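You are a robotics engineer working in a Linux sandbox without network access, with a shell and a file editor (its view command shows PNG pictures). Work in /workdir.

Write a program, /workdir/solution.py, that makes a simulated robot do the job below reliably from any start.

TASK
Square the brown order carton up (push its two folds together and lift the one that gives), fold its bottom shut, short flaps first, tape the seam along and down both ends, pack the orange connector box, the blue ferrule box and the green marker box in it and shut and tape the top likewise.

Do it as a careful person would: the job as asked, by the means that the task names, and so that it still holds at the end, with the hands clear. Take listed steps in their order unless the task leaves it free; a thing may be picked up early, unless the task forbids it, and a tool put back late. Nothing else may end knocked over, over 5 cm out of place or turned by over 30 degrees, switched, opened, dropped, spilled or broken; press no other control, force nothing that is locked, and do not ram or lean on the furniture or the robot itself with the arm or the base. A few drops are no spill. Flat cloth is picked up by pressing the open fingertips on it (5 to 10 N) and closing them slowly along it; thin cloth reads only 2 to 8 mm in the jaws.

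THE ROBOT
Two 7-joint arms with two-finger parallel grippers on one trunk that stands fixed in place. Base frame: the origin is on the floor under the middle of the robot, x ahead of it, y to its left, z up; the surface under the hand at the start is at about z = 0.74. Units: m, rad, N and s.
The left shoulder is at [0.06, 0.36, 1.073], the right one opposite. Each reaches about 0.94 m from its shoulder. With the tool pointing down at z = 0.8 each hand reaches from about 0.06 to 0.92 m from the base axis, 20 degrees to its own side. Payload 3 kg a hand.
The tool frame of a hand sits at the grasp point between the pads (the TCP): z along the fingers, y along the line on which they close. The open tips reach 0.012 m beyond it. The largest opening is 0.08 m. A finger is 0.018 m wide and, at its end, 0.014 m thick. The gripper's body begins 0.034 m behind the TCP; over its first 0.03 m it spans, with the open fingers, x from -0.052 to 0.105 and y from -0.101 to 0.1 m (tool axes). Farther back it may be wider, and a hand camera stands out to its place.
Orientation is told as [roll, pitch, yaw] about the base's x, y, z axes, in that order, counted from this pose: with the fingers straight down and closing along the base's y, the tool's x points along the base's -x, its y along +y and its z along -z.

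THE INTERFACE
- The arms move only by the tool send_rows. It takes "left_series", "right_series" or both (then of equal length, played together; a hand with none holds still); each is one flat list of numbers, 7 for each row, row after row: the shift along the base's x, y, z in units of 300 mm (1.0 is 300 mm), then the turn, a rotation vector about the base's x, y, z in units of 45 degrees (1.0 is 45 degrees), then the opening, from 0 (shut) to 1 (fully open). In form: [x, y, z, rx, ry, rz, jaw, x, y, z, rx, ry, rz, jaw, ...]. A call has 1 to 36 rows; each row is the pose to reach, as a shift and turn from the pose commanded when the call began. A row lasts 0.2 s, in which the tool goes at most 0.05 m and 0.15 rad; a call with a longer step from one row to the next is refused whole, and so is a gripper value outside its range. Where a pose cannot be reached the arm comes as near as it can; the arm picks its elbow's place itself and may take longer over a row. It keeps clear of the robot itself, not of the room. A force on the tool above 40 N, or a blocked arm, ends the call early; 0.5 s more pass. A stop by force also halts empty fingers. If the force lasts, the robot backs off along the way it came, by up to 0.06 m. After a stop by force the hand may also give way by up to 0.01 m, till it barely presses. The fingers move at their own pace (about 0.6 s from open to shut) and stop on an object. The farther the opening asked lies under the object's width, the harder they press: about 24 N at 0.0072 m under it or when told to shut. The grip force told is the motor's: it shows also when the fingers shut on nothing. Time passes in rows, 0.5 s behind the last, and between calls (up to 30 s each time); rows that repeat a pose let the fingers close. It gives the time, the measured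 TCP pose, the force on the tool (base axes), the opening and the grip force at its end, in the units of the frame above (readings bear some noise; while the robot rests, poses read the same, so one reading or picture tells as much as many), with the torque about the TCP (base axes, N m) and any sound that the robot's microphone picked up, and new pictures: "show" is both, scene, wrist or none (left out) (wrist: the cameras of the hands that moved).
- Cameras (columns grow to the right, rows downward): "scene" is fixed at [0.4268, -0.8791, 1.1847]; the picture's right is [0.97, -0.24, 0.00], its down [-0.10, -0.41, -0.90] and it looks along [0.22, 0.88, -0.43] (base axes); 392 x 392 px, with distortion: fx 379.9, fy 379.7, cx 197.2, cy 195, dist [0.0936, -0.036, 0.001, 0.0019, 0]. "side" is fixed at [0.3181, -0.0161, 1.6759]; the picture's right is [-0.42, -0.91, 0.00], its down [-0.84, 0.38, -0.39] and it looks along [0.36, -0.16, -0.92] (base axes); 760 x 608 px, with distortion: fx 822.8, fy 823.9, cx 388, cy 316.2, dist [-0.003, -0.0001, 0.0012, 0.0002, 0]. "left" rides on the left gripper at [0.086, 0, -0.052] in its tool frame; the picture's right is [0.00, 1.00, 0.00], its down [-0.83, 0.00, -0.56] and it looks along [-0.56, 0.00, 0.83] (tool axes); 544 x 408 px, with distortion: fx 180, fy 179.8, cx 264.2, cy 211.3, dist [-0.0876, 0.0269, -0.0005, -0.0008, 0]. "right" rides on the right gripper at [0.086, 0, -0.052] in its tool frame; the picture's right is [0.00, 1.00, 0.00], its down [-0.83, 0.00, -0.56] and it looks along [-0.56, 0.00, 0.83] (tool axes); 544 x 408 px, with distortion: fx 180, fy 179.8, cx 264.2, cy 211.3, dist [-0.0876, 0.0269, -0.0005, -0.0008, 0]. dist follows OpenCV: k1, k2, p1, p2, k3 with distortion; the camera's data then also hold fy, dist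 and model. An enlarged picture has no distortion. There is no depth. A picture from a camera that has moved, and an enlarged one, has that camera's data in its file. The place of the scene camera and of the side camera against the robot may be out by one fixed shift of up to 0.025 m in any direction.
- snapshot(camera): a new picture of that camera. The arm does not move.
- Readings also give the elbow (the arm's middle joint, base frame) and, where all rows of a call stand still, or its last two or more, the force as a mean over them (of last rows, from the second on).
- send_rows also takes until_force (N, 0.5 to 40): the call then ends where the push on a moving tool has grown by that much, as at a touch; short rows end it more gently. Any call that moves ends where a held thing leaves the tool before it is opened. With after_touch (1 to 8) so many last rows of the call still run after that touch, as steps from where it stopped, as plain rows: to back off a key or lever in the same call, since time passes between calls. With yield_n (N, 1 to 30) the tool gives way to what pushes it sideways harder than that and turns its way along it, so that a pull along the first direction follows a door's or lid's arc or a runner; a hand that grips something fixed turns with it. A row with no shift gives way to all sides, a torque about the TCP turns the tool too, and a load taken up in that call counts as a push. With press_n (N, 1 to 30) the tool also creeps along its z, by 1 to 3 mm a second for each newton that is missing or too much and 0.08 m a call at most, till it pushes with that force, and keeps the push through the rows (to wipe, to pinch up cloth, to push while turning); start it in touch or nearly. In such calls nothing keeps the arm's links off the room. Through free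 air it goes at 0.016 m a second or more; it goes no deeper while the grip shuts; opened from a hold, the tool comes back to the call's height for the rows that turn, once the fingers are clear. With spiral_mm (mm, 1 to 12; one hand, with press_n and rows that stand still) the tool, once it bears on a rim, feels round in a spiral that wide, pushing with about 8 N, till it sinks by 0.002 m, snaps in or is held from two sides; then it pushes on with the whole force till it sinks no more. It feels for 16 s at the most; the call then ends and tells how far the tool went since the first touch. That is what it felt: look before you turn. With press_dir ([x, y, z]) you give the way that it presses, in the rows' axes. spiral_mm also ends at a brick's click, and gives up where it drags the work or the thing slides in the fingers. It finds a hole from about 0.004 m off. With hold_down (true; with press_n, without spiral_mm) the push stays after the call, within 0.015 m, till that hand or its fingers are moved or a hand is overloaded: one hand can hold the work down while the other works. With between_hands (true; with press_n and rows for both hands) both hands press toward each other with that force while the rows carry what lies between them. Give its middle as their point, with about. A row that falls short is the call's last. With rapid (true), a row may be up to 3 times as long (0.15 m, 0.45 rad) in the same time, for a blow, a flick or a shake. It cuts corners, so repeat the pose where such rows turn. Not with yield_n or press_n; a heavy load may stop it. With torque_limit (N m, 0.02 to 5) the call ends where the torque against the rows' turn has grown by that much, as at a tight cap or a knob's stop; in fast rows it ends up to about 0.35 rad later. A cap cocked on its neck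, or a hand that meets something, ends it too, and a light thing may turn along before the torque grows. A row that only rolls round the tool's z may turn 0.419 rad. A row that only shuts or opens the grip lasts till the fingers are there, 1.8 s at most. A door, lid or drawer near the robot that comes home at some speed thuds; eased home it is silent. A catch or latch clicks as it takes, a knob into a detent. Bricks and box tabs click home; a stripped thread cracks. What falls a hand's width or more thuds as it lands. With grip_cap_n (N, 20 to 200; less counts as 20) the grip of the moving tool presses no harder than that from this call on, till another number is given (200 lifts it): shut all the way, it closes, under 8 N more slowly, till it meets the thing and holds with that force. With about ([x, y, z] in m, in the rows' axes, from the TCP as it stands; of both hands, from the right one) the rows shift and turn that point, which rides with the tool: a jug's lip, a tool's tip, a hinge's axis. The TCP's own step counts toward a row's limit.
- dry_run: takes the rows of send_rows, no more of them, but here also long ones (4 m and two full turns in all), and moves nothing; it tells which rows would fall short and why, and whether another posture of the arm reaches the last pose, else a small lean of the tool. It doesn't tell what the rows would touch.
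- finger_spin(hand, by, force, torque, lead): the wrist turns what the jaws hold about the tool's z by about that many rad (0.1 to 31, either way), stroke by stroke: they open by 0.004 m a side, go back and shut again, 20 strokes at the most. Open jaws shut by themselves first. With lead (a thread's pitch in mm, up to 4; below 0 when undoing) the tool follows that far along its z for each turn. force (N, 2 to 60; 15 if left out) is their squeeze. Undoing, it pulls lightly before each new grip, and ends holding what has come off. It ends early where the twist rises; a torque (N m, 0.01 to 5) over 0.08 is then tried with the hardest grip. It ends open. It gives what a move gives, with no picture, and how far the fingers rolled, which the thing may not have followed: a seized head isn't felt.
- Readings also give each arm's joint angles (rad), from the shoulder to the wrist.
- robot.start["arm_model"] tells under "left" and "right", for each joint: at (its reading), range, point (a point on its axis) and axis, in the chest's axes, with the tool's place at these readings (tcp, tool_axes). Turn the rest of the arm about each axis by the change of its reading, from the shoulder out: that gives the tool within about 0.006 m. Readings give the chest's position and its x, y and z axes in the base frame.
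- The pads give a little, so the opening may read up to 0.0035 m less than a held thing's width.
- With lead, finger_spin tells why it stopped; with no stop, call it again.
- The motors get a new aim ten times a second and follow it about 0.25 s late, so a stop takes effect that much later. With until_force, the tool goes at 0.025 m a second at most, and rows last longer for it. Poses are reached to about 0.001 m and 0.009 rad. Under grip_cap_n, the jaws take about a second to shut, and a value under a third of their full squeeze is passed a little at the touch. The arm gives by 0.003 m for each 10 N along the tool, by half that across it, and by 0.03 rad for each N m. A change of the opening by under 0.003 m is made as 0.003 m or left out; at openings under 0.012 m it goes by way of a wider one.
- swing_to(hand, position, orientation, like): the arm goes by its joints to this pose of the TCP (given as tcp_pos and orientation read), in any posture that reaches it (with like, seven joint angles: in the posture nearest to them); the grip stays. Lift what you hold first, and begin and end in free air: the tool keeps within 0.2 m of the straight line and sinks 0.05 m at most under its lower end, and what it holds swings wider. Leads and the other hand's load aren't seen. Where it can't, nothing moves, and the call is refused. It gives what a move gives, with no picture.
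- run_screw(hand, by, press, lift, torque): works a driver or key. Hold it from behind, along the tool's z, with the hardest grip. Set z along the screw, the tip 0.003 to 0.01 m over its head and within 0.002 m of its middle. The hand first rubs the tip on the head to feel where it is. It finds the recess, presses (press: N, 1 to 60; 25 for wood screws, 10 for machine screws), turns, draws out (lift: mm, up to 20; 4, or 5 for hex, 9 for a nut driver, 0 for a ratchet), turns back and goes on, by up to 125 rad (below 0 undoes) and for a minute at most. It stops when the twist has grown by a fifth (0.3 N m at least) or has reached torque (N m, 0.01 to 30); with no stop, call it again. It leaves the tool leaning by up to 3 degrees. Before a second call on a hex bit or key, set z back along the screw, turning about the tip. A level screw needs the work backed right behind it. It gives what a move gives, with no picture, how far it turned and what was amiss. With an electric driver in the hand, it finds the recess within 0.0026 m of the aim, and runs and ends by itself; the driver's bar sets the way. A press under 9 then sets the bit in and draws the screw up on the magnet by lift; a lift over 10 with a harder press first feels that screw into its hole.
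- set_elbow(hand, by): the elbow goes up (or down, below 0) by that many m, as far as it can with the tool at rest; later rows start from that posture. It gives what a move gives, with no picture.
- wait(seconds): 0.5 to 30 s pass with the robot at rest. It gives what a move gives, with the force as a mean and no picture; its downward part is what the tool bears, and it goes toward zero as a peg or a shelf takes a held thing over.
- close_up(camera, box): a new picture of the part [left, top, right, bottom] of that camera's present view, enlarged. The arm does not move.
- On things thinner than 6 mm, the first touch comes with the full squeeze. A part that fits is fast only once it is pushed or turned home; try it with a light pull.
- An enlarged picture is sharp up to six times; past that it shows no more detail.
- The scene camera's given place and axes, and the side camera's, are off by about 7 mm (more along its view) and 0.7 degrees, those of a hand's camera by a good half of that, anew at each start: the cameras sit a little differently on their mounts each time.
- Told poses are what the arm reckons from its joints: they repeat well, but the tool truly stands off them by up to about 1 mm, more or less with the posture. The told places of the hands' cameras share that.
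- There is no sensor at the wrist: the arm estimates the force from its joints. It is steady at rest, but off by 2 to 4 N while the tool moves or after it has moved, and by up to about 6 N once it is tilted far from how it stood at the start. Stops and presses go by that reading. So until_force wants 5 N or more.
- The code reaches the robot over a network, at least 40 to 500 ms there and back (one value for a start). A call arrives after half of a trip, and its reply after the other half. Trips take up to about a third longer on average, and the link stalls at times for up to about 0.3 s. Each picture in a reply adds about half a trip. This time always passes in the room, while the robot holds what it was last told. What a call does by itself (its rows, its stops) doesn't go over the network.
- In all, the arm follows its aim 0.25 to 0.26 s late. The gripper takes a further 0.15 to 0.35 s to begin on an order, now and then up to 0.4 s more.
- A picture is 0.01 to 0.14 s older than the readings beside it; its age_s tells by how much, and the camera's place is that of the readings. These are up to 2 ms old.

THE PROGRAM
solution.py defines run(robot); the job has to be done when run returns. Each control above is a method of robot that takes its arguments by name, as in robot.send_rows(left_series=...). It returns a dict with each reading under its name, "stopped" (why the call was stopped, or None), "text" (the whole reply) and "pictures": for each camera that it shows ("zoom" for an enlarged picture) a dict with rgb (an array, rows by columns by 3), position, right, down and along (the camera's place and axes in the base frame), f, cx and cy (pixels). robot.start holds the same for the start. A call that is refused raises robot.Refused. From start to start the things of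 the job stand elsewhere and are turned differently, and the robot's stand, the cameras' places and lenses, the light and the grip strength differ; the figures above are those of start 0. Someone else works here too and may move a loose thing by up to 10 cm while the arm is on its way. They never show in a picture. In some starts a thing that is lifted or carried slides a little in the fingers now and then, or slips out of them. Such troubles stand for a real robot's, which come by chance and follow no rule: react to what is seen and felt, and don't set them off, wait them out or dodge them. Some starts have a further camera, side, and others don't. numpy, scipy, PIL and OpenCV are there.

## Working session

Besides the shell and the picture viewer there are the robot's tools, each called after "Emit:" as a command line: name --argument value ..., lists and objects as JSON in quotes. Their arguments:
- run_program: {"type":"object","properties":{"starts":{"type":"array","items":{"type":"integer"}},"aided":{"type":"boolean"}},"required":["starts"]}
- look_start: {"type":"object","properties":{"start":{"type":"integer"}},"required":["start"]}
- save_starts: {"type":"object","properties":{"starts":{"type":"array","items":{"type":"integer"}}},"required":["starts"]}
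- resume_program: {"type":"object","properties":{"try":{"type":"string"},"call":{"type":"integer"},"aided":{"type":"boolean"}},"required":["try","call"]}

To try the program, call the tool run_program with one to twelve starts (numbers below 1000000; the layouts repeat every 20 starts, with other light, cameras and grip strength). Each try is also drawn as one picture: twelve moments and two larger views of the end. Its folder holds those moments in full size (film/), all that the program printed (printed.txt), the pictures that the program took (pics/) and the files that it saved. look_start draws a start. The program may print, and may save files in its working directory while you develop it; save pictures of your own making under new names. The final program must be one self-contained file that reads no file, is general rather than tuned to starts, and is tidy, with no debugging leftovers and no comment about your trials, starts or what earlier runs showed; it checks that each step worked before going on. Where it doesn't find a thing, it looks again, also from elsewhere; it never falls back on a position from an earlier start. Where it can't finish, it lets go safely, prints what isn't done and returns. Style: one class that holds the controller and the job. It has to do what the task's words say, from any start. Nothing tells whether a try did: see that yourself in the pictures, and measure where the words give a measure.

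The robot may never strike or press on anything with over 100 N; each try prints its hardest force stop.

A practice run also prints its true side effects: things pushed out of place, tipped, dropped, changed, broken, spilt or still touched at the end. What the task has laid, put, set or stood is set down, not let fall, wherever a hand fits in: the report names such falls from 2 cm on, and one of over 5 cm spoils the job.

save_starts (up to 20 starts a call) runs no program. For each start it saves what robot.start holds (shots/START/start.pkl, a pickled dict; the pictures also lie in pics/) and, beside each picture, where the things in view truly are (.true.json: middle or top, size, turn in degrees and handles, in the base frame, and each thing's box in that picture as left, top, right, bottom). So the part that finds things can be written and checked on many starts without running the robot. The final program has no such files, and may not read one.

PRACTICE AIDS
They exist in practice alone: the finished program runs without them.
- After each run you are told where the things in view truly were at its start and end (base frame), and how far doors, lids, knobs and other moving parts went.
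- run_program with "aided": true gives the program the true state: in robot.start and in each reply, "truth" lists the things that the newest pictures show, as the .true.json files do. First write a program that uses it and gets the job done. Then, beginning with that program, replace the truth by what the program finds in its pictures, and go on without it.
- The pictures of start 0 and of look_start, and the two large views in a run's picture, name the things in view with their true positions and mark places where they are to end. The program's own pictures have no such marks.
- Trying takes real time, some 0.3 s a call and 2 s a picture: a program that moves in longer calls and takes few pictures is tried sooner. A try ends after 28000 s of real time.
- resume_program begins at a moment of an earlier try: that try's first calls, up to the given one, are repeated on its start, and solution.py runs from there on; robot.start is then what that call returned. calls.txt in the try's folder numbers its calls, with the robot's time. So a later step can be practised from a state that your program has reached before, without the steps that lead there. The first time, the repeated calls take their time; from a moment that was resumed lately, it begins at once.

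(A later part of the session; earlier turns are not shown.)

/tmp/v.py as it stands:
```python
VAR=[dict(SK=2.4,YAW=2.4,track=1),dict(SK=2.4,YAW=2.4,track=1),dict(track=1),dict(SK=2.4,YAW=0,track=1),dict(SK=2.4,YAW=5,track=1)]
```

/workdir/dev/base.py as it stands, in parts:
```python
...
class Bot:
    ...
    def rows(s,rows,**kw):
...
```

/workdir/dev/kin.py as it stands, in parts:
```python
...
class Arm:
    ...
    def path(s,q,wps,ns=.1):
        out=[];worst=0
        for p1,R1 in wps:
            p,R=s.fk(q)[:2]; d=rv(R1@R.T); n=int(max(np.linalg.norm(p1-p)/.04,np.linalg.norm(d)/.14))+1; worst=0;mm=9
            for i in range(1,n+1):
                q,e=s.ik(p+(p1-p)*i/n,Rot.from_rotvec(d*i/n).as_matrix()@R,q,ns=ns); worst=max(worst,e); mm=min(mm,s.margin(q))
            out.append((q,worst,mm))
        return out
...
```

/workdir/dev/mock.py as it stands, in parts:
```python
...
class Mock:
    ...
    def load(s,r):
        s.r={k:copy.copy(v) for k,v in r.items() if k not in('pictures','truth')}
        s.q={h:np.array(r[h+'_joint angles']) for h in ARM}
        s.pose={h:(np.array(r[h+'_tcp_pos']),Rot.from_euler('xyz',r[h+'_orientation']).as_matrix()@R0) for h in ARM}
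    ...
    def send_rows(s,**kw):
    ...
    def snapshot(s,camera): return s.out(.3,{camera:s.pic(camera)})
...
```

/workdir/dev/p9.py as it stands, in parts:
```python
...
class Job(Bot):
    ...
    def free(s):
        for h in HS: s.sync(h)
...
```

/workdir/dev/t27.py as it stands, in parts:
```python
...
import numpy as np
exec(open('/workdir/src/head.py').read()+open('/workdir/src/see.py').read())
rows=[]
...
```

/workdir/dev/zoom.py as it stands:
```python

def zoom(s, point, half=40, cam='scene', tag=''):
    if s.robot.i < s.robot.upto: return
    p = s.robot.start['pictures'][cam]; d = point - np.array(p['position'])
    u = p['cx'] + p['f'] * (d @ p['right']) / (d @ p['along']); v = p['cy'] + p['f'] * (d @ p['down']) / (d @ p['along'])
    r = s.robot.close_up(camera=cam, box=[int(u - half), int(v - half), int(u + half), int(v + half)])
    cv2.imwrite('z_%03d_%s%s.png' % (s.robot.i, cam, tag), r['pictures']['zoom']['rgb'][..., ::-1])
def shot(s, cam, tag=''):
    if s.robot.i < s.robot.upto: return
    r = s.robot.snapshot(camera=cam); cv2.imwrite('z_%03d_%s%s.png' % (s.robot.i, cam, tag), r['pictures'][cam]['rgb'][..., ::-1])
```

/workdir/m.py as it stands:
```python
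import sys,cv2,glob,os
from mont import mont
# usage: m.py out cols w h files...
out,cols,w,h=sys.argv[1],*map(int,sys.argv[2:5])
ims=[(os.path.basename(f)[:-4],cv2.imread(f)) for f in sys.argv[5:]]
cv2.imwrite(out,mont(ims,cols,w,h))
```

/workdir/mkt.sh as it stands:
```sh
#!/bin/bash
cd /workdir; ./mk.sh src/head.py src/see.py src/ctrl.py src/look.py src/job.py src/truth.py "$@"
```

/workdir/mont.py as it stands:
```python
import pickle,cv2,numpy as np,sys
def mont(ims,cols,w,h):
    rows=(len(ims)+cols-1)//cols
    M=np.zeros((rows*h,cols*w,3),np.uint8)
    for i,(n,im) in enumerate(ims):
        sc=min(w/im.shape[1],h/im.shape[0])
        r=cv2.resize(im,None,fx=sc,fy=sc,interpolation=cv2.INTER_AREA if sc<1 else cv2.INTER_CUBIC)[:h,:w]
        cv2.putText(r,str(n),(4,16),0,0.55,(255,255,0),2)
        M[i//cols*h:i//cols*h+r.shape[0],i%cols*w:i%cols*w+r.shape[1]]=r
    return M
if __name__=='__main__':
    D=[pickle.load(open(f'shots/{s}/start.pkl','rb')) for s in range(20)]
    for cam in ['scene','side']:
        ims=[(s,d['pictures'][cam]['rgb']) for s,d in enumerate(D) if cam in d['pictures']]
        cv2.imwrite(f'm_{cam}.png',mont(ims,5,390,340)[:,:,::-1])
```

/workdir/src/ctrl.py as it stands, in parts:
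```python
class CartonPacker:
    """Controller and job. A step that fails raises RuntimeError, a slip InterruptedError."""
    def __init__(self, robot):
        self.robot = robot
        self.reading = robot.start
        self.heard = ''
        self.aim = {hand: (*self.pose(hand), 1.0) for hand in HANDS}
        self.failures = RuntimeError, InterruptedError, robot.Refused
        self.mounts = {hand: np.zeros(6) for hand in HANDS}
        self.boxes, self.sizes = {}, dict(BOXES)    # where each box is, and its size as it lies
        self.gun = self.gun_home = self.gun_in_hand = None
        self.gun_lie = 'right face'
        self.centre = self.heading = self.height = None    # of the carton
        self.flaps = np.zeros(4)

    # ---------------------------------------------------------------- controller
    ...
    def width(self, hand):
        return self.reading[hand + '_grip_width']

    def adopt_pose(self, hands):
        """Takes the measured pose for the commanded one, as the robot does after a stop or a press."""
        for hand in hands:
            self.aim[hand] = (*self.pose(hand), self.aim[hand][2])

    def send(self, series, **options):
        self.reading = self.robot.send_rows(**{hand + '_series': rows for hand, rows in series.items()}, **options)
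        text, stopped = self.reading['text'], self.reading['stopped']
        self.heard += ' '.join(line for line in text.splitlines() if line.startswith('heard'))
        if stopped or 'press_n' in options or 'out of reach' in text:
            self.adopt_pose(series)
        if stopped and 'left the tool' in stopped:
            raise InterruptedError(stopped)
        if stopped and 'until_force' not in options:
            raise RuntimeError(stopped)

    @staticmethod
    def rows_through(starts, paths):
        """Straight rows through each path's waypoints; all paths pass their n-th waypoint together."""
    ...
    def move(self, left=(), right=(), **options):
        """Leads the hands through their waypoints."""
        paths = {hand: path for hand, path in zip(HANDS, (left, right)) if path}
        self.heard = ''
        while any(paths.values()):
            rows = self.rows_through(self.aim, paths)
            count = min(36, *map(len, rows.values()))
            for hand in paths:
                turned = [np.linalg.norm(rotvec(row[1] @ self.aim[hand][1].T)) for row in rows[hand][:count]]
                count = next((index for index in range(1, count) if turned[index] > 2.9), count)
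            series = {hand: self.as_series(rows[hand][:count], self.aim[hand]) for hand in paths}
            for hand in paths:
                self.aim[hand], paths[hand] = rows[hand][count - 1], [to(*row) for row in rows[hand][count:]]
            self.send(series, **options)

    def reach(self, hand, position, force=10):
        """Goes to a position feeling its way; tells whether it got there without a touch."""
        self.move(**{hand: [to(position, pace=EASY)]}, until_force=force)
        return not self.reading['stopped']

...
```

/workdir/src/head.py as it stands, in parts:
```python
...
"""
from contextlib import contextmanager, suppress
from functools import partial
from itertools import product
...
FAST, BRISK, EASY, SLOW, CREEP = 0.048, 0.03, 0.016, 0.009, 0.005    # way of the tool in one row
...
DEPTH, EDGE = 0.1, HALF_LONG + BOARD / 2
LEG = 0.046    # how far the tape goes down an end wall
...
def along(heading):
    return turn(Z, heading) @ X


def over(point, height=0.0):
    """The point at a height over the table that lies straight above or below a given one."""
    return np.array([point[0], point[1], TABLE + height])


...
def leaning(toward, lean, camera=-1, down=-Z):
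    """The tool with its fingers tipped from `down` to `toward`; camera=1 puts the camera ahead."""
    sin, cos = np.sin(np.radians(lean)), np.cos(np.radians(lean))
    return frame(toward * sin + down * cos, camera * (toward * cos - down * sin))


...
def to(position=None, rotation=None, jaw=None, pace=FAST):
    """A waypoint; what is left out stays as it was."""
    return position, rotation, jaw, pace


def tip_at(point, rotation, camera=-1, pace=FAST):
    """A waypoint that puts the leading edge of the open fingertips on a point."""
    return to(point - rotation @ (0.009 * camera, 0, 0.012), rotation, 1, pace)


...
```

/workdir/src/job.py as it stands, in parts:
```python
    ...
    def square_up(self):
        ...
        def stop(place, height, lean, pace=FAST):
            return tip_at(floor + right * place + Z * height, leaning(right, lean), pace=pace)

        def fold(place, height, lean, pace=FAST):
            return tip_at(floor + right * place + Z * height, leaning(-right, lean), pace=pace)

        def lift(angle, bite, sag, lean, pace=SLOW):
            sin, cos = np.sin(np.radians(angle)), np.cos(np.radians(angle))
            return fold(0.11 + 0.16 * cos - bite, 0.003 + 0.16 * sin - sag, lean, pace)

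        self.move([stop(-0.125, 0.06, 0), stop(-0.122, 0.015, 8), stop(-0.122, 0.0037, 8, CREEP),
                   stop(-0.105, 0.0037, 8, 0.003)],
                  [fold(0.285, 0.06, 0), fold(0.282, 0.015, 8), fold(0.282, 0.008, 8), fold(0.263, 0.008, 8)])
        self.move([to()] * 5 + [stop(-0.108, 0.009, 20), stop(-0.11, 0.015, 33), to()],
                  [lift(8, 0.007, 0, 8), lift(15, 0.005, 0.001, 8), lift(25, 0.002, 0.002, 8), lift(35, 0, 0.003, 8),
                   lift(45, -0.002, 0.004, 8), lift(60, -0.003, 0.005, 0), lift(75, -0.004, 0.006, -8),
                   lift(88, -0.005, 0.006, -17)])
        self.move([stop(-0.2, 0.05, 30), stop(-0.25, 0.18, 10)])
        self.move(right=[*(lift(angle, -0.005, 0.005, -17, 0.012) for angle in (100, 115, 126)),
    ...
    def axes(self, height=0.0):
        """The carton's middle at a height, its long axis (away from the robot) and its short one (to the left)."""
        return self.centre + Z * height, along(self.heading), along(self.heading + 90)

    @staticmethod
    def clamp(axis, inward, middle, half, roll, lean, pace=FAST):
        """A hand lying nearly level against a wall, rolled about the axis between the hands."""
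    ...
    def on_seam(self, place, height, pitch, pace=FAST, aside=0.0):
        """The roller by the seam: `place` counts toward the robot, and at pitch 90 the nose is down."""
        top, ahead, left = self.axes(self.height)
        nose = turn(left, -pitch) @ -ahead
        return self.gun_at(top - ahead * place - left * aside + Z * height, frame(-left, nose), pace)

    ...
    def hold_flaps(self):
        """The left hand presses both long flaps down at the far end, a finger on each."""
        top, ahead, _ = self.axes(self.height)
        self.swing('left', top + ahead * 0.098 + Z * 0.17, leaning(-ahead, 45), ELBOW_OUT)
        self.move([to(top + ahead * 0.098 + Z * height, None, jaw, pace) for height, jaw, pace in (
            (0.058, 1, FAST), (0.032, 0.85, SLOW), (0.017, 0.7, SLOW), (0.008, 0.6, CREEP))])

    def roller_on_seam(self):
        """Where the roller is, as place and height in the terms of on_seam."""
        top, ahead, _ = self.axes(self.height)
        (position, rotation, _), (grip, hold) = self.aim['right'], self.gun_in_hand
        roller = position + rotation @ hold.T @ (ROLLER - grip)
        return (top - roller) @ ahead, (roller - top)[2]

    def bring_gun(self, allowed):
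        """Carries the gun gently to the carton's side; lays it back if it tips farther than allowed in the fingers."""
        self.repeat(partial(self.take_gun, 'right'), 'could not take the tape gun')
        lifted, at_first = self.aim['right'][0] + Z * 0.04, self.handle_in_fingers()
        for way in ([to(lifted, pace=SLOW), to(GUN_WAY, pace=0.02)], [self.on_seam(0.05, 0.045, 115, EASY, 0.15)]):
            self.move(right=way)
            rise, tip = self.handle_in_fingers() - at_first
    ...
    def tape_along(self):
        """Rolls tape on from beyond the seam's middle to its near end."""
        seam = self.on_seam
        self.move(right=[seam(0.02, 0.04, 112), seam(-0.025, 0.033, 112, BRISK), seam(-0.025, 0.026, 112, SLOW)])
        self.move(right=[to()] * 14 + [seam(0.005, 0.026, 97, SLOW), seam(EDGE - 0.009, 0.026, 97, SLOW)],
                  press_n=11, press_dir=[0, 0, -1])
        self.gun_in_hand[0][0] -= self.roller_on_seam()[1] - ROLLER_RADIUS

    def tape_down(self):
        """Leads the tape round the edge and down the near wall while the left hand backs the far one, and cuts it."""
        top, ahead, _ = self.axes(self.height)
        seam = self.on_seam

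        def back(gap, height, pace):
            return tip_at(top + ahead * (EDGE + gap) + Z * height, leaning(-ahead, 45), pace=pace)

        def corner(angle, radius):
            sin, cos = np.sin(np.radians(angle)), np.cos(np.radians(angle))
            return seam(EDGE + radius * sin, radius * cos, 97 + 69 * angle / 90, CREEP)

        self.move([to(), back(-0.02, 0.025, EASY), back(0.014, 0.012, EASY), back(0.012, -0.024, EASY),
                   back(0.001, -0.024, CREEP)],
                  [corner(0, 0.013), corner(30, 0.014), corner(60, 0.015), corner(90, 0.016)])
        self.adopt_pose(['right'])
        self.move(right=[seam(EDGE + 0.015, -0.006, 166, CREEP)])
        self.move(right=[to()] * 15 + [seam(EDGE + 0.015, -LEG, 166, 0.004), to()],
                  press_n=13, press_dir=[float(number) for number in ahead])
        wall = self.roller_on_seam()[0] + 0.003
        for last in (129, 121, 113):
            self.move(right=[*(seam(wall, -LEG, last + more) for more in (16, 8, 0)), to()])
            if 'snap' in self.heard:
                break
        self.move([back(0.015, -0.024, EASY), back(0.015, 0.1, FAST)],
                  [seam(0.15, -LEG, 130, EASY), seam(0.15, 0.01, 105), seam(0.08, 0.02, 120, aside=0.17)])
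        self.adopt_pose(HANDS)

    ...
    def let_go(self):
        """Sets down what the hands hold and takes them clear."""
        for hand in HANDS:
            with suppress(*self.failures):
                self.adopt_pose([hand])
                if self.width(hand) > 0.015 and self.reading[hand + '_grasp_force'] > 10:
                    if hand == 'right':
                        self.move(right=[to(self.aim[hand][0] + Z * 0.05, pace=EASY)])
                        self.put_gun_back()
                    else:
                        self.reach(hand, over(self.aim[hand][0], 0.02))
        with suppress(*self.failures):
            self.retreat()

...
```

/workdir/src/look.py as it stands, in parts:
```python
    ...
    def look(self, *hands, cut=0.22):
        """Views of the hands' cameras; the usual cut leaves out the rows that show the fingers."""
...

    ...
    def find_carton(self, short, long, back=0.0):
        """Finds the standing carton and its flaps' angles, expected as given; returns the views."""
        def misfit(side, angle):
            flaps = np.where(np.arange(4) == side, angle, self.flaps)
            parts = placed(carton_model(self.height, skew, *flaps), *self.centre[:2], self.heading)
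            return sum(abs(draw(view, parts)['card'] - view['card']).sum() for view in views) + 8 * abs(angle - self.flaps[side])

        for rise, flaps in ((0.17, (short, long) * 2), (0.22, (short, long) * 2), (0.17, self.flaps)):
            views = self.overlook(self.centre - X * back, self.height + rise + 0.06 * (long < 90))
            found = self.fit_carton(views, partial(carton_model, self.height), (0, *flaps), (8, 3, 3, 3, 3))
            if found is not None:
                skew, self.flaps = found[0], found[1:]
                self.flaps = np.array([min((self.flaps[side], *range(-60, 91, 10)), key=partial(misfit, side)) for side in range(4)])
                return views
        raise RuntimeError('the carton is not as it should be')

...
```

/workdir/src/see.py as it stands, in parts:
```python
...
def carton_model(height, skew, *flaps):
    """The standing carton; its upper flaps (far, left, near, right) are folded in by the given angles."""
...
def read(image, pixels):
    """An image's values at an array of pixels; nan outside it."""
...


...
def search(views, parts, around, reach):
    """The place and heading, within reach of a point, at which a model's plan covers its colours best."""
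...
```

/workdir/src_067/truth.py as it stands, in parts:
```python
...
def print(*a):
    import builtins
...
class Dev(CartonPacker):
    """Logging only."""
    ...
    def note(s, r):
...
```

```bash
cd /workdir; sed -n '/live from/,$p' runs/079_start142/log.txt | grep -E "RESULT|true|Error" | cut -c1-200
```

```text
   RESULT ---- {'SK': 2.4, 'YAW': 2.4, 'track': 1}
   RESULT     along near [-109.1    0.2] far [114.2   0.6] gun yaw 6.0 age 0
   RESULT     approach near [-111.4    3.8] far [112.    8.4] gun yaw 15.0 age 0
   RESULT press 13.0 bias 3.0 end 12.4 left 7.0 w 22.4 roller [121.3 -48.4]  | heard: rip, rip
   RESULT     pressed near [-107.7    6. ] far [115.6   6.5] gun yaw 16.0 age 0
   RESULT   cut heard: snap, rip, snap
   RESULT     end near [-109.7    6.5] far [114.4   5.7] gun yaw 13.0 age 0
   RESULT ---- {'SK': 2.4, 'YAW': 2.4, 'track': 1}
   RESULT     along near [-112.1    0. ] far [112.1  -0. ] gun yaw 6.0 age 0
   RESULT     approach near [-112.8    1.2] far [110.8   7.5] gun yaw 15.0 age 0
   RESULT press 13.0 bias 2.7 end 12.7 left 7.6 w 22.4 roller [121.7 -49.9]  | heard: rip, rip, snap, rip
   RESULT     pressed near [-108.     4.2] far [116.1   4.2] gun yaw 15.0 age 0
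   RESULT   cut heard: snap, rip, snap
   RESULT     end near [-109.     4.4] far [114.2   4.6] gun yaw 12.0 age 0
   RESULT ---- {'track': 1}
   RESULT     along near [-111.6   -0. ] far [111.3  -1. ] gun yaw 11.0 age 0
   RESULT     approach near [-112.2   10.4] far [111.5   4.1] gun yaw 13.0 age 0
   RESULT press 13.0 bias 5.8 end 10.6 left 6.0 w 22.4 roller [122.4 -49.4] heard: rip | 
   RESULT     pressed near [-108.8   11.7] far [115.4   3.2] gun yaw 13.0 age 0
   RESULT   cut heard: snap
   RESULT     end near [-110.7   12.1] far [113.2   2.7] gun yaw 12.0 age 0
   RESULT ---- {'SK': 2.4, 'YAW': 0, 'track': 1}
   RESULT     along near [-112.1   -0. ] far [112.1  -0. ] gun yaw 9.0 age 0
   RESULT     approach near [-110.7    1.8] far [112.4   7.1] gun yaw 11.0 age 0
   RESULT press 13.0 bias 2.0 end 12.6 left 7.7 w 22.4 roller [122.7 -49.4]  | heard: rip, rip
   RESULT     pressed near [-108.2    4.3] far [116.2   5.3] gun yaw 11.0 age 0
   RESULT   cut heard: snap, rip, snap, rip, snap
   RESULT     end near [-109.4    3.5] far [115.    4.5] gun yaw 10.0 age 0
   RESULT ---- {'SK': 2.4, 'YAW': 5, 'track': 1}
   RESULT     along near [-112.2   -0. ] far [112.2  -0. ] gun yaw 13.0 age 0
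   RESULT     approach near [-111.6    2.9] far [111.6   7.3] gun yaw 16.0 age 0
   RESULT press 13.0 bias 1.5 end 11.5 left 7.2 w 22.4 roller [121.8 -49.8]  | heard: rip, rip, snap, rip
   RESULT     pressed near [-107.3    4.1] far [116.5   6.3] gun yaw 16.0 age 0
   RESULT   cut heard: snap, rip, snap
   RESULT     end near [-109.4    3.5] far [114.3   5.7] gun yaw 13.0 age 0
    raise SystemError('end')
SystemError: end
```

```bash
cd /workdir; python - <<'E'
import re
s=open('src/job.py').read()
old=s[s.index("        top, ahead, _ = self.axes(self.height)\n        seam = self.on_seam\n\n        def back"):s.index("        wall = self.roller_on_seam()[0] + 0.003")]
new='''        top, ahead, _ = self.axes(self.height)
        seam, normal = self.on_seam, along(self.heading + self.skew)

        def back(gap, height, pace):
            return tip_at(top + ahead * (EDGE + gap) + Z * height, leaning(-normal, 45), pace=pace)

        def corner(angle, radius):
            sin, cos = np.sin(np.radians(angle)), np.cos(np.radians(angle))
            return seam(EDGE + radius * sin, radius * cos, 97 + 69 * angle / 90, CREEP)

        self.move([to(), to(self.aim['left'][0] + Z * 0.02, pace=EASY), back(0.014, 0.014, EASY), back(0.012, -0.024, EASY),
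                   back(0.001, -0.024, CREEP)],
                  [corner(0, 0.013), corner(30, 0.014), corner(60, 0.015), corner(90, 0.016)])
        self.adopt_pose(['right'])
        self.move(right=[seam(EDGE + 0.017, -0.009, 166, CREEP)])
        self.move(right=[to()] * 15 + [seam(EDGE + 0.017, -LEG, 166, 0.004), to()],
                  press_n=13, press_dir=[float(number) for number in normal])
'''
s=s.replace(old,new); open('src/job.py','w').write(s)
s=open('src/look.py').read()
s=s.replace("carton_model(self.height, skew, *flaps)","carton_model(self.height, self.skew, *flaps)").replace("skew, self.flaps = found[0], found[1:]","self.skew, self.flaps = found[0], found[1:]")
open('src/look.py','w').write(s)
s=open('src/ctrl.py').read()
s=s.replace("        self.flaps = np.zeros(4)\n","        self.skew, self.flaps = 0, np.zeros(4)      # how far its ends are off square, and its flaps' angles\n")
open('src/ctrl.py','w').write(s)
E
cat > dev/x5.py <<'E'

_td = CartonPacker.tape_down
def where_true(s, tag=''):
    s.note(s.robot.snapshot(camera='scene')); T = s.truth
    l, r = (np.array(T['carton %s wall' % k]['centre']) for k in ('left', 'right')); top, ahead, left = s.axes()
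    if (r - l) @ ahead < 0: l, r = r, l
    print('   RESULT     %s near %s far %s' % (tag, np.round([(l - top) @ ahead * 1000, (l - top) @ left * 1000], 1), np.round([(r - top) @ ahead * 1000, (r - top) @ left * 1000], 1)))
    return over((l + r) / 2), np.degrees(np.arctan2(*(r - l)[1::-1]))
_mv = CartonPacker.move
def _move(s, *a, **k):
    t = s.robot.i >= s.robot.upto and sys._getframe(1).f_code.co_name == 'tape_down' and 'press_n' in k
    if t: where_true(s, 'approach')
    _mv(s, *a, **k)
    if t: print('   RESULT wall', s.heard); where_true(s, 'pressed')
CartonPacker.move = _move
def _down(self):
    if self.robot.i < self.robot.upto - 4: return _td(self)
    for k, kw in enumerate(VAR):
        if k: self.centre, self.heading = where_true(self, 'end'); self.skew = kw
        print('   RESULT ---- skew', self.skew)
        if k: self.hold_flaps(); self.move(right=[self.on_seam(0.05, 0.045, 115, EASY, 0.15)]); self.tape_along()
        where_true(self, 'along'); _td(self); zoom(self, self.axes(self.height)[0] - self.axes()[1] * (EDGE + 0.02), 30)
    raise SystemError('end')
CartonPacker.tape_down = _down
E
echo "VAR=[None,2.4,1,3.8,0]" > /tmp/v.py; R="'071_start142',270" ./mkt.sh dev/zoom.py dev/x5.py /tmp/v.py
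```

```text
(no output)
```

Emit:
resume_program --try "071_start142" --call 270 --aided true

```text
start 142: the program ran to its end; ended at 934 s after 74 calls; force stops 0; side effects: oc gun is still touched; picture: runs/080_start142/film.png
truly, at the start (base frame, m): brown order carton middle [0.401, -0.098, 0.742], turned -76.0 degrees; orange connector box middle [0.33, 0.131, 0.76], turned 107.0 degrees; brown order carton inside top [0.358, -0.108, 0.823], turned -76.0 degrees; blue ferrule box middle [0.473, 0.15, 0.758], turned -56.0 degrees; green marker box middle [0.671, 0.145, 0.756], turned -22.0 degrees; brown order carton back top flap middle [0.528, -0.231, 0.751], turned to 0.0 degrees (shut 90.0, open 0.0); carton leaflet middle [0.756, -0.129, 0.873], turned -90.0 degrees; brown order carton right top flap middle [0.531, -0.262, 0.745], turned to -0.0 degrees (shut 90.0, open 0.0); brown order carton back wall middle [0.439, -0.253, 0.751], turned to 178.0 degrees (shut 90.0, open 0.0); brown order carton right wall middle [0.447, -0.283, 0.745], turned to 2.0 degrees (shut 90.0, open 0.0); brown order carton front top flap middle [0.49, -0.076, 0.742], turned to 0.0 degrees (shut 90.0, open 0.0); blue tape gun middle [0.545, -0.531, 0.769], turned 33.0 degrees; brown order carton left top flap middle [0.479, -0.048, 0.748], turned to 0.0 degrees (shut 90.0, open 0.0); brown order carton right bottom flap middle [0.362, -0.303, 0.745], turned to -0.0 degrees (shut 90.0, open 0.0); brown order carton back bottom flap middle [0.351, -0.275, 0.751], turned to 0.0 degrees (shut 90.0, open 0.0); brown order carton left wall middle [0.394, -0.069, 0.748], turned to 2.0 degrees (shut 90.0, open 0.0)
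truly, at the end (base frame, m): brown order carton middle [0.492, 0.203, 0.792], turned 11.0 degrees; blue tape gun middle [0.452, -0.07, 1.013], turned 13.0 degrees; brown order carton right top flap middle [0.581, 0.135, 0.839], turned to 89.7 degrees (shut 90.0, open 0.0); brown order carton right wall middle [0.621, 0.145, 0.792], turned to 87.6 degrees (shut 90.0, open 0.0); brown order carton back top flap middle [0.522, 0.083, 0.843], turned to 89.9 degrees (shut 90.0, open 0.0); brown order carton front top flap middle [0.5, 0.163, 0.843], turned to 90.0 degrees (shut 90.0, open 0.0); brown order carton back wall middle [0.53, 0.043, 0.792], turned to 92.4 degrees (shut 90.0, open 0.0); brown order carton left top flap middle [0.441, 0.111, 0.839], turned to 89.7 degrees (shut 90.0, open 0.0); brown order carton left wall middle [0.401, 0.101, 0.792], turned to 87.6 degrees (shut 90.0, open 0.0); carton leaflet middle [0.76, -0.132, 0.873], turned -91.0 degrees
truly, parts that move: brown order carton back top flap turns from 90 (shut) to 0 (open) degrees: 0 at the start, 0 to 90.1 on the way, 89.9 at the end; brown order carton right top flap turns from 90 (shut) to 0 (open) degrees: -0 at the start, -0 to 89.9 on the way, 89.7 at the end; brown order carton back wall turns from 90 (shut) to 0 (open) degrees: 178 at the start, 92.4 to 178 on the way, 92.4 at the end; brown order carton right wall turns from 90 (shut) to 0 (open) degrees: 2 at the start, 2 to 87.6 on the way, 87.6 at the end; brown order carton front top flap turns from 90 (shut) to 0 (open) degrees: 0 at the start, 0 to 90.2 on the way, 90 at the end; brown order carton left top flap turns from 90 (shut) to 0 (open) degrees: 0 at the start, 0 to 89.9 on the way, 89.7 at the end; brown order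 carton right bottom flap turns from 90 (shut) to 0 (open) degrees: -0 at the start, -0 to -0 on the way, -0 at the end; brown order carton back bottom flap turns from 90 (shut) to 0 (open) degrees: 0 at the start, 0 to 0 on the way, 0 at the end
```

```bash
cd /workdir; sed -n '/live from/,$p' runs/080_start142/log.txt | grep -E "RESULT|true|Error" | cut -c1-200;  python m.py v.png 5 300 300 runs/080_start142/z_*scene.png
```

```text
   RESULT ---- skew 2.283915928338178
   RESULT     along near [-109.1    0.2] far [114.2   0.6]
   RESULT     approach near [-111.3   -0.3] far [113.3   0.9]
   RESULT wall heard: rip, rip, snap, rip
   RESULT     pressed near [-107.     0.7] far [116.4   1.1]
   RESULT     end near [-108.9    1.2] far [114.5   1.6]
   RESULT ---- skew 2.4
   RESULT     along near [-111.7    0. ] far [111.7   0. ]
   RESULT     approach near [-111.    -1.2] far [112.7  -0.2]
   RESULT wall heard: rip, rip
   RESULT     pressed near [-107.6    0. ] far [115.8   0. ]
   RESULT     end near [-109.5    0.5] far [114.6  -0.7]
   RESULT ---- skew 1
   RESULT     along near [-112.1    0. ] far [112.1  -0. ]
   RESULT     approach near [-112.8    1.2] far [111.6  -1.9]
   RESULT wall heard: rip, rip
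   RESULT     pressed near [-108.2    3.2] far [115.5  -2.9]
   RESULT     end near [-109.4    2.5] far [114.5  -2.6]
   RESULT ---- skew 3.8
   RESULT     along near [-112.   -0.] far [112.  -0.]
   RESULT     approach near [-112.2   -1. ] far [112.  -0.]
   RESULT wall heard: rip, rip
   RESULT     pressed near [-107.3   -2. ] far [116.5   2.1]
   RESULT     end near [-109.5   -2.6] far [114.6   2.5]
   RESULT ---- skew 0
   RESULT     along near [-112.1    0. ] far [112.1  -0. ]
   RESULT     approach near [-111.6    1.9] far [112.1  -0. ]
   RESULT wall heard: rip, rip
   RESULT     pressed near [-107.7    5.1] far [115.5  -2.9]
    raise SystemError('end')
SystemError: end
```

View /workdir/v.png

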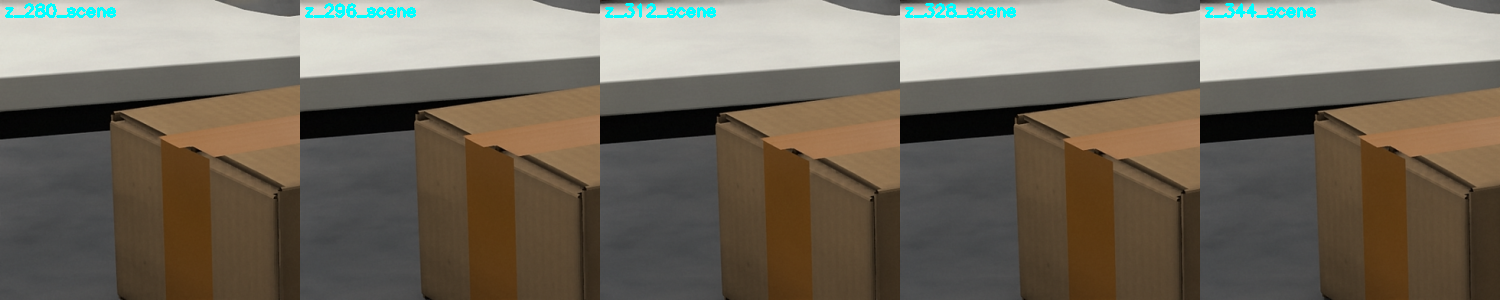

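```bash
cd /workdir; cat > /tmp/lat.py <<'E'
import pickle,glob,numpy as np,sys,os
for d in sys.argv[1:]:
  for f in sorted(glob.glob('runs/%s/rep/*.pkl'%d),key=lambda f:int(os.path.basename(f)[:-4])):
    if os.path.islink(f): continue
    n,r=pickle.load(open(f,'rb'))
    if not isinstance(r,dict) or not r.get('truth'): continue
    T={t['name'].replace('brown order ',''):t for t in r['truth']}
    if not all(k in T for k in('blue tape gun','carton left wall','carton right wall')): continue
    g=T['blue tape gun']; 
    if g['centre'][2]<0.85: continue
    l,rr=(np.array(T['carton %s wall'%k]['centre']) for k in('left','right')); a=(rr-l)/np.linalg.norm(rr-l); a*=np.sign(a[0]); lf=np.cross([0,0,1],a); c=(l+rr)/2
    print(d[:3],os.path.basename(f),'gun',np.round([(g['centre']-c)@a*1000,(g['centre']-c)@lf*1000,g['centre'][2]*1000]),'yaw',g['yaw'],'hd %.1f'%np.degrees(np.arctan2(a[1],a[0])),'tilt',g['tilt'],{k:v for k,v in g.items() if k in('axis',)}, 'ax·left %.1f'%np.degrees(np.array(g.get('axis',[0,0,0]))@a))
E
python /tmp/lat.py 080_start142 079_start142 | head -30
```

```text
080 271.pkl gun [ -74.   -4. 1003.] yaw 6.0 hd 13.7 tilt 89 {} ax·left 0.0
080 272.pkl gun [-215.   -3.  969.] yaw 12.0 hd 13.7 tilt 89 {} ax·left 0.0
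080 273.pkl gun [-253.   -3.  926.] yaw 12.0 hd 13.9 tilt 90 {} ax·left 0.0
080 274.pkl gun [-253.   -2.  920.] yaw 13.0 hd 13.9 tilt 90 {} ax·left 0.0
080 275.pkl gun [-253.   -2.  920.] yaw 13.0 hd 13.9 tilt 90 {} ax·left 0.0
080 276.pkl gun [-246.   -3.  882.] yaw 13.0 hd 13.7 tilt 90 {} ax·left 0.0
080 277.pkl gun [-246.   -3.  882.] yaw 13.0 hd 13.7 tilt 90 {} ax·left 0.0
080 278.pkl gun [-174.   -5.  939.] yaw 11.0 hd 13.7 tilt 89 {} ax·left 0.0
080 279.pkl gun [-104. -177. 1013.] yaw 11.0 hd 13.7 tilt 89 {} ax·left 0.0
080 280.pkl gun [-104. -176. 1013.] yaw 11.0 hd 13.7 tilt 89 {} ax·left 0.0
080 281.pkl gun [-104. -176. 1013.] yaw 11.0 hd 13.7 tilt 89 {} ax·left 0.0
080 282.pkl gun [-104. -176. 1013.] yaw 11.0 hd 13.7 tilt 89 {} ax·left 0.0
080 283.pkl gun [-105. -176. 1013.] yaw 11.0 hd 13.7 tilt 89 {} ax·left 0.0
080 284.pkl gun [ -64. -153. 1039.] yaw 12.0 hd 13.7 tilt 89 {} ax·left 0.0
080 285.pkl gun [  20.   -3. 1020.] yaw 12.0 hd 13.7 tilt 89 {} ax·left 0.0
080 286.pkl gun [ -71.   -3. 1003.] yaw 10.0 hd 13.7 tilt 90 {} ax·left 0.0
080 287.pkl gun [ -71.   -3. 1003.] yaw 10.0 hd 13.7 tilt 90 {} ax·left 0.0
080 288.pkl gun [-218.   -4.  968.] yaw 12.0 hd 13.7 tilt 89 {} ax·left 0.0
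080 289.pkl gun [-253.   -2.  926.] yaw 12.0 hd 14.0 tilt 90 {} ax·left 0.0
080 290.pkl gun [-253.   -2.  921.] yaw 13.0 hd 14.0 tilt 90 {} ax·left 0.0
080 291.pkl gun [-254.   -2.  921.] yaw 13.0 hd 14.0 tilt 90 {} ax·left 0.0
080 292.pkl gun [-247.   -2.  882.] yaw 13.0 hd 13.7 tilt 90 {} ax·left 0.0
080 293.pkl gun [-247.   -2.  882.] yaw 13.0 hd 13.7 tilt 90 {} ax·left 0.0
080 294.pkl gun [-173.   -4.  940.] yaw 12.0 hd 13.5 tilt 89 {} ax·left 0.0
080 295.pkl gun [-102. -174. 1013.] yaw 12.0 hd 13.4 tilt 89 {} ax·left 0.0
080 296.pkl gun [-102. -174. 1013.] yaw 12.0 hd 13.4 tilt 89 {} ax·left 0.0
080 297.pkl gun [-102. -174. 1013.] yaw 12.0 hd 13.4 tilt 89 {} ax·left 0.0
080 298.pkl gun [-103. -174. 1014.] yaw 12.0 hd 13.4 tilt 89 {} ax·left 0.0
080 299.pkl gun [-103. -174. 1014.] yaw 12.0 hd 13.4 tilt 89 {} ax·left 0.0
080 300.pkl gun [ -62. -153. 1039.] yaw 11.0 hd 13.4 tilt 89 {} ax·left 0.0Exception ignored on flushing sys.stdout:
BrokenPipeError: [Errno 32] Broken pipe
```

```bash
cd /workdir; python - <<'E'
import pickle,glob,re,collections,os
C=collections.Counter()
for f in glob.glob('runs/0[4-8]*/log.txt'):
    for l in open(f):
        m=re.search(r'(stopped .*)',l)
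        if m and l.startswith('#'): C[re.sub(r'[\d.]+','N',m[1].strip())]+=1
for k,v in C.most_common(): print(v,k)
E
for s in 141 150; do grep -n -B3 -A4 "passed its limit" runs/071_start$s/log.txt | cut -c1-230; done
```

```text
46 stopped in row N (right hand): the held thing left the tool; the commanded pose is now the measured one
33 stopped in row N (left hand): the force on the tool changed by as much as was asked; the commanded pose now li
21 stopped in row N (left hand): the held thing left the tool; the commanded pose is now the measured one
13 stopped in row N (left hand): the force on the tool passed its limit at N N (the readings are from after the
13 stopped in row N (right hand): the force on the tool changed by as much as was asked; the commanded pose now l
5 stopped in row N (right hand): the force on the tool passed its limit at N N (the readings are from after the
2 stopped in row N (right hand): the force on the tool passed its limit at N N (the readings are from after th
258-#285 t685 take_gun<gun_is_home |r p[ 0.38  -0.352  0.822] 
259-#286 t688 take_gun<gun_is_home |r p[ 0.379 -0.352  0.767] 
260-#287 t690 grip_gun<take_gun |r p[ 0.379 -0.352  0.767] w22.1 g24 M[ 0.2 -0.1  0.1] 
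261:#288 t691 gun_is_home<tape_near_half |r p[ 0.38  -0.352  0.798] stopped in row 2 (right hand): the force on the tool passed its limit at 40 N (the readings are from after the
262-#289 t695 retreat<let_go |l p[0.45  0.279 1.12 ] |r p[ 0.379 -0.352  1.1  ] 
263:Stopped: stopped in row 2 (right hand): the force on the tool passed its limit at 40 N (the readings are from after the stop); the commanded pose is now the measured one. Not done: tape the top.
239-#271 t670 take_gun<gun_is_home |r p[ 0.478 -0.266  0.767] 
240-#272 t672 grip_gun<take_gun |r p[ 0.478 -0.267  0.767] w21.8 g25 M[ 0.  -0.3 -0.2] 
241-#273 t673 gun_is_home<tape_near_half |r p[ 0.477 -0.266  0.797] F[ 1.  0. -6.] w21.8 g25 M[-0.2  0.2 -0.1] 
242:#274 t674 lay_gun_down<gun_is_home |r p[ 0.468 -0.302  0.798] e[ 88.5 312.9   1.5] stopped in row 3 (right hand): the force on the tool passed its limit at 40 N (the readings are from after the
243:#275 t675 retreat<let_go |l p[0.45 0.28 1.08] e[  0.2  -0.1 -40. ] |r p[ 0.468 -0.302  0.799] e[  -0.2   -0.1 -301.4] stopped in row 1 (right hand): the force on the tool passed its limit at 40 N (the readings are from after t
244:Stopped: stopped in row 3 (right hand): the force on the tool passed its limit at 40 N (the readings are from after the stop); the commanded pose is now the measured one. Not done: tape the bottom, turn the carton over, pack t
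```

```bash
cd /workdir; python - <<'E'
s=open('src/ctrl.py').read()
old=s[s.index("    def send(self"):s.index("    @staticmethod\n    def rows_through")]
new='''    def send(self, series, **options):
        holding = [hand for hand in series if self.holds(hand)]
        self.reading = self.robot.send_rows(**{hand + '_series': rows for hand, rows in series.items()}, **options)
        text, stopped = self.reading['text'], self.reading['stopped']
        self.heard += ' '.join(line for line in text.splitlines() if line.startswith('heard'))
        if stopped or 'press_n' in options or 'out of reach' in text:
            self.adopt_pose(series)
        if stopped and ('left the tool' in stopped or not all(map(self.holds, holding))):
            raise InterruptedError(stopped)
        if stopped and 'until_force' not in options:
            raise RuntimeError(stopped)

'''
s=s.replace(old,new)
s=s.replace('''    def adopt_pose(self, hands):''','''    def holds(self, hand):
        return self.width(hand) > 0.015 and self.reading[hand + '_grasp_force'] > 10

    def adopt_pose(self, hands):''')
old=s[s.index("            for hand in paths:\n                self.aim[hand], paths[hand] ="):s.index("    def reach(self")]
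new='''            self.aim.update({hand: rows[hand][count - 1] for hand in paths})
            try:
                self.send(series, **options)
            except RuntimeError as stop:
                count = int(re.search(r'row (\\d+)|$', str(stop))[1] or 0)
                if options or not count:
                    raise
                self.move(**{hand: [to(*rows[hand][count - 1])] for hand in paths}, until_force=20)
                if self.reading['stopped']:
                    raise
            paths = {hand: [to(*row) for row in rows[hand][count:]] for hand in paths}

'''
s=s.replace(old,new).replace('"""Leads the hands through their waypoints."""','"""Leads the hands through their waypoints; after a stop they go on only if they feel that the way is free."""')
open('src/ctrl.py','w').write(s)
s=open('src/head.py').read(); s=s.replace('"""\nfrom contextlib','"""\nimport re\nfrom contextlib'); open('src/head.py','w').write(s)
s=open('src/job.py').read()
s=s.replace("if self.width(hand) > 0.015 and self.reading[hand + '_grasp_force'] > 10:","if self.holds(hand):")
s=s.replace("stop(-0.122, 0.015, 8), stop(-0.122, 0.0037, 8, CREEP),","stop(-0.122, 0.015, 1), stop(-0.122, 0.0037, 1, CREEP),")
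open('src/job.py','w').write(s)
E
sed -n '/def move(self/,/def reach/p' src/ctrl.py; python - <<'E'
import pickle
for s,i in ((150,274),(150,275),(141,288),(137,44),(135,0)):
    if i: 
        n,r=pickle.load(open('/workdir/runs/071_start%d/rep/%d.pkl'%(s,i),'rb')); print(s,i,r['text'][:900].replace('\n',' | '),'\n')
E
```

```text
    def move(self, left=(), right=(), **options):
        """Leads the hands through their waypoints; after a stop they go on only if they feel that the way is free."""
        paths = {hand: path for hand, path in zip(HANDS, (left, right)) if path}
        self.heard = ''
        while any(paths.values()):
            rows = self.rows_through(self.aim, paths)
            count = min(36, *map(len, rows.values()))
            for hand in paths:
                turned = [np.linalg.norm(rotvec(row[1] @ self.aim[hand][1].T)) for row in rows[hand][:count]]
                count = next((index for index in range(1, count) if turned[index] > 2.9), count)
            series = {hand: self.as_series(rows[hand][:count], self.aim[hand]) for hand in paths}
            self.aim.update({hand: rows[hand][count - 1] for hand in paths})
            try:
                self.send(series, **options)
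            except RuntimeError as stop:
                count = int(re.search(r'row (\d+)|$', str(stop))[1] or 0)
                if options or not count:
                    raise
                self.move(**{hand: [to(*rows[hand][count - 1])] for hand in paths}, until_force=20)
                if self.reading['stopped']:
                    raise
            paths = {hand: [to(*row) for row in rows[hand][count:]] for hand in paths}

    def reach(self, hand, position, force=10):
150 274 t: 674.4 | left_tcp_pos: [0.4502, 0.2799, 1.0798] | left_orientation: [-0.004, -0.004, 0.003] | left_contact_force: [2.0, -0.2, 1.0] | left_moment: [0.04, 0.29, 0.08] | left_grip_width: 0.08 | left_grasp_force: 0.2 | left_joint angles: [0.152, -0.469, 0.047, 2.524, 0.026, 1.082, 0.183] | left_elbow: [-0.009, 0.3672, 1.392] | right_tcp_pos: [0.468, -0.302, 0.7985] | right_orientation: [0.002, 0.0, 0.399] | right_contact_force: [-1.1, 0.9, -2.2] | right_moment: [-0.09, -0.1, -0.1] | right_grip_width: 0.024 | right_grasp_force: 0.0 | right_joint angles: [0.401, 0.248, -0.211, 2.663, 0.229, 0.241, -0.428] | right_elbow: [0.2099, -0.3149, 1.359] | right joints allow a turn about the tool's z of: [3.142, -4.189] | chest position: [0.0002, 0.0003, 1.0731] | chest axes: [[1.0, 0.0, -0.0001], [0.0, 1.0, -0.0001], [0.0001, 0.0001, 1.0]] | stops so far: 1, the hardest at 40 N | stopped in row 3 (right hand): the force on the tool passed it 

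150 275 t: 675.3 | left_tcp_pos: [0.4502, 0.28, 1.0798] | left_orientation: [-0.004, -0.004, 0.003] | left_contact_force: [2.4, -0.7, 1.2] | left_moment: [0.02, 0.29, 0.09] | left_grip_width: 0.08 | left_grasp_force: 0.1 | left_joint angles: [0.152, -0.469, 0.047, 2.524, 0.026, 1.082, 0.183] | left_elbow: [-0.009, 0.3672, 1.392] | right_tcp_pos: [0.4678, -0.3022, 0.7986] | right_orientation: [0.004, 0.0, 0.402] | right_contact_force: [-0.6, 0.3, -0.9] | right_moment: [-0.04, -0.02, -0.12] | right_grip_width: 0.04 | right_grasp_force: 0.0 | right_joint angles: [0.401, 0.248, -0.211, 2.665, 0.229, 0.241, -0.428] | right_elbow: [0.21, -0.315, 1.36] | left joints allow a turn about the tool's z of: [4.712, -2.793] | right joints allow a turn about the tool's z of: [3.142, -4.189] | chest position: [0.0002, 0.0002, 1.0731] | chest axes: [[1.0, 0.0, -0.0001], [0.0, 1.0, 0.0], [0.0001, 0.0, 1.0]] | stops so far: 2, the hardest at 40 N | stopped  

141 288 t: 691.2 | left_tcp_pos: [0.4503, 0.2797, 1.0797] | left_orientation: [0.005, -0.007, -0.007] | left_contact_force: [-0.5, 0.0, 0.1] | left_moment: [-0.19, 0.03, 0.06] | left_grip_width: 0.0799 | left_grasp_force: 0.1 | left_joint angles: [0.321, -0.471, -0.108, 2.524, -0.063, 1.082, 0.248] | left_elbow: [-0.0039, 0.391, 1.392] | right_tcp_pos: [0.3796, -0.3516, 0.798] | right_orientation: [-0.002, 0.002, 1.543] | right_contact_force: [-2.0, 0.7, 0.4] | right_moment: [-0.15, 0.06, 0.03] | right_grip_width: 0.0053 | right_grasp_force: 1.9 | right_joint angles: [0.155, 0.099, -0.101, 2.95, 0.094, 0.093, -1.583] | right_elbow: [0.1729, -0.3509, 1.379] | right joints allow a turn about the tool's z of: [4.538, -2.967] | chest position: [0.0001, 0.0001, 1.073] | chest axes: [[1.0, 0.0, -0.0001], [0.0, 1.0, 0.0], [0.0001, 0.0, 1.0]]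 | stops so far: 1, the hardest at 40 N | stopped in row 2 (right hand): the force on the tool passed it 

137 44 t: 87.2 | left_tcp_pos: [0.47, 0.2173, 0.7537] | left_orientation: [0.002, -0.131, -1.571] | left_contact_force: [-1.4, 14.9, 0.2] | left_moment: [0.27, 0.09, -0.11] | left_grip_width: 0.0799 | left_grasp_force: 0.0 | left_joint angles: [0.241, 0.429, 0.136, 2.557, 0.534, 0.129, -1.738] | left_elbow: [0.2569, 0.3, 1.3261] | right_tcp_pos: [0.4683, -0.1827, 0.7584] | right_orientation: [0.0, -0.134, 1.566] | right_contact_force: [0.7, -14.8, 0.0] | right_moment: [-0.05, -0.06, 0.04] | right_grip_width: 0.0799 | right_grasp_force: 0.1 | right_joint angles: [0.424, 0.428, 0.047, 2.52, 0.648, 0.166, -1.738] | right_elbow: [0.2462, -0.271, 1.3261] | left joints allow a turn about the tool's z of: [3.142, -4.363] | right joints allow a turn about the tool's z of: [4.189, -3.316] | chest position: [-0.0001, -0.0002, 1.0729] | chest axes: [[1.0, 0.0, 0.0], [0.0, 1.0, 0.0002], [0.0, -0.0002, 1.0]] 
```

```bash
cd /workdir; cat > dev/fake.py <<'E'

_init = Dev.__init__
def _fake(s, robot):
    _init(s, robot); rb = robot.rb; rng = np.random.default_rng(int(abs(robot.start['left_tcp_pos'][0]) * 1e4))
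    class P:
        Refused = rb.Refused
        def __getattr__(p, n): return getattr(rb, n)
        def send_rows(p, **kw):
            plain = all(k.endswith('_series') for k in kw); n = len(next(iter(kw.values()))) // 7
            if not plain or n < 3 or rng.random() > 0.03: return rb.send_rows(**kw)
            k = int(rng.integers(2, n + 1)); r = dict(rb.send_rows(**{h: v[:7 * (k - 1)] for h, v in kw.items()}))
            if not r['stopped']: r['stopped'] = 'stopped in row %d (%s hand): FAKE' % (k, next(iter(kw))[:-7])
            return r
    robot.rb = P()
Dev.__init__ = _fake
E
./mkt.sh; python dev/mock.py 9 2>&1 | tail -5 | cut -c1-200; ./mkt.sh dev/fake.py
```

```text
tape_down right elbow 0.118 L9 #227 row 4 [ 2.4 -1.4 -1.6 2.6 1.8 0.2 -0.9]
tape_down left leaf 0.004 L9 #228 row 1 13 l7
tape_down left elbow 0.155 L9 #228 row 1 [-0.1 1.1 0.5 1.1 -0.1 1.7 -2.6]
lay_gun_down right carton 0.044 L9 #273 row 0 roll [ 0.46 -0.08 0.99] [ 1.4 -0.2 -1.1 2.6 1.4 1.4 0.1]
shift left margin 0.081 L9 #240 row 0 [ 0.2 -0.8 0.1 3. 0. 0.8 0.2] [0.37 0.28 1.01]
```

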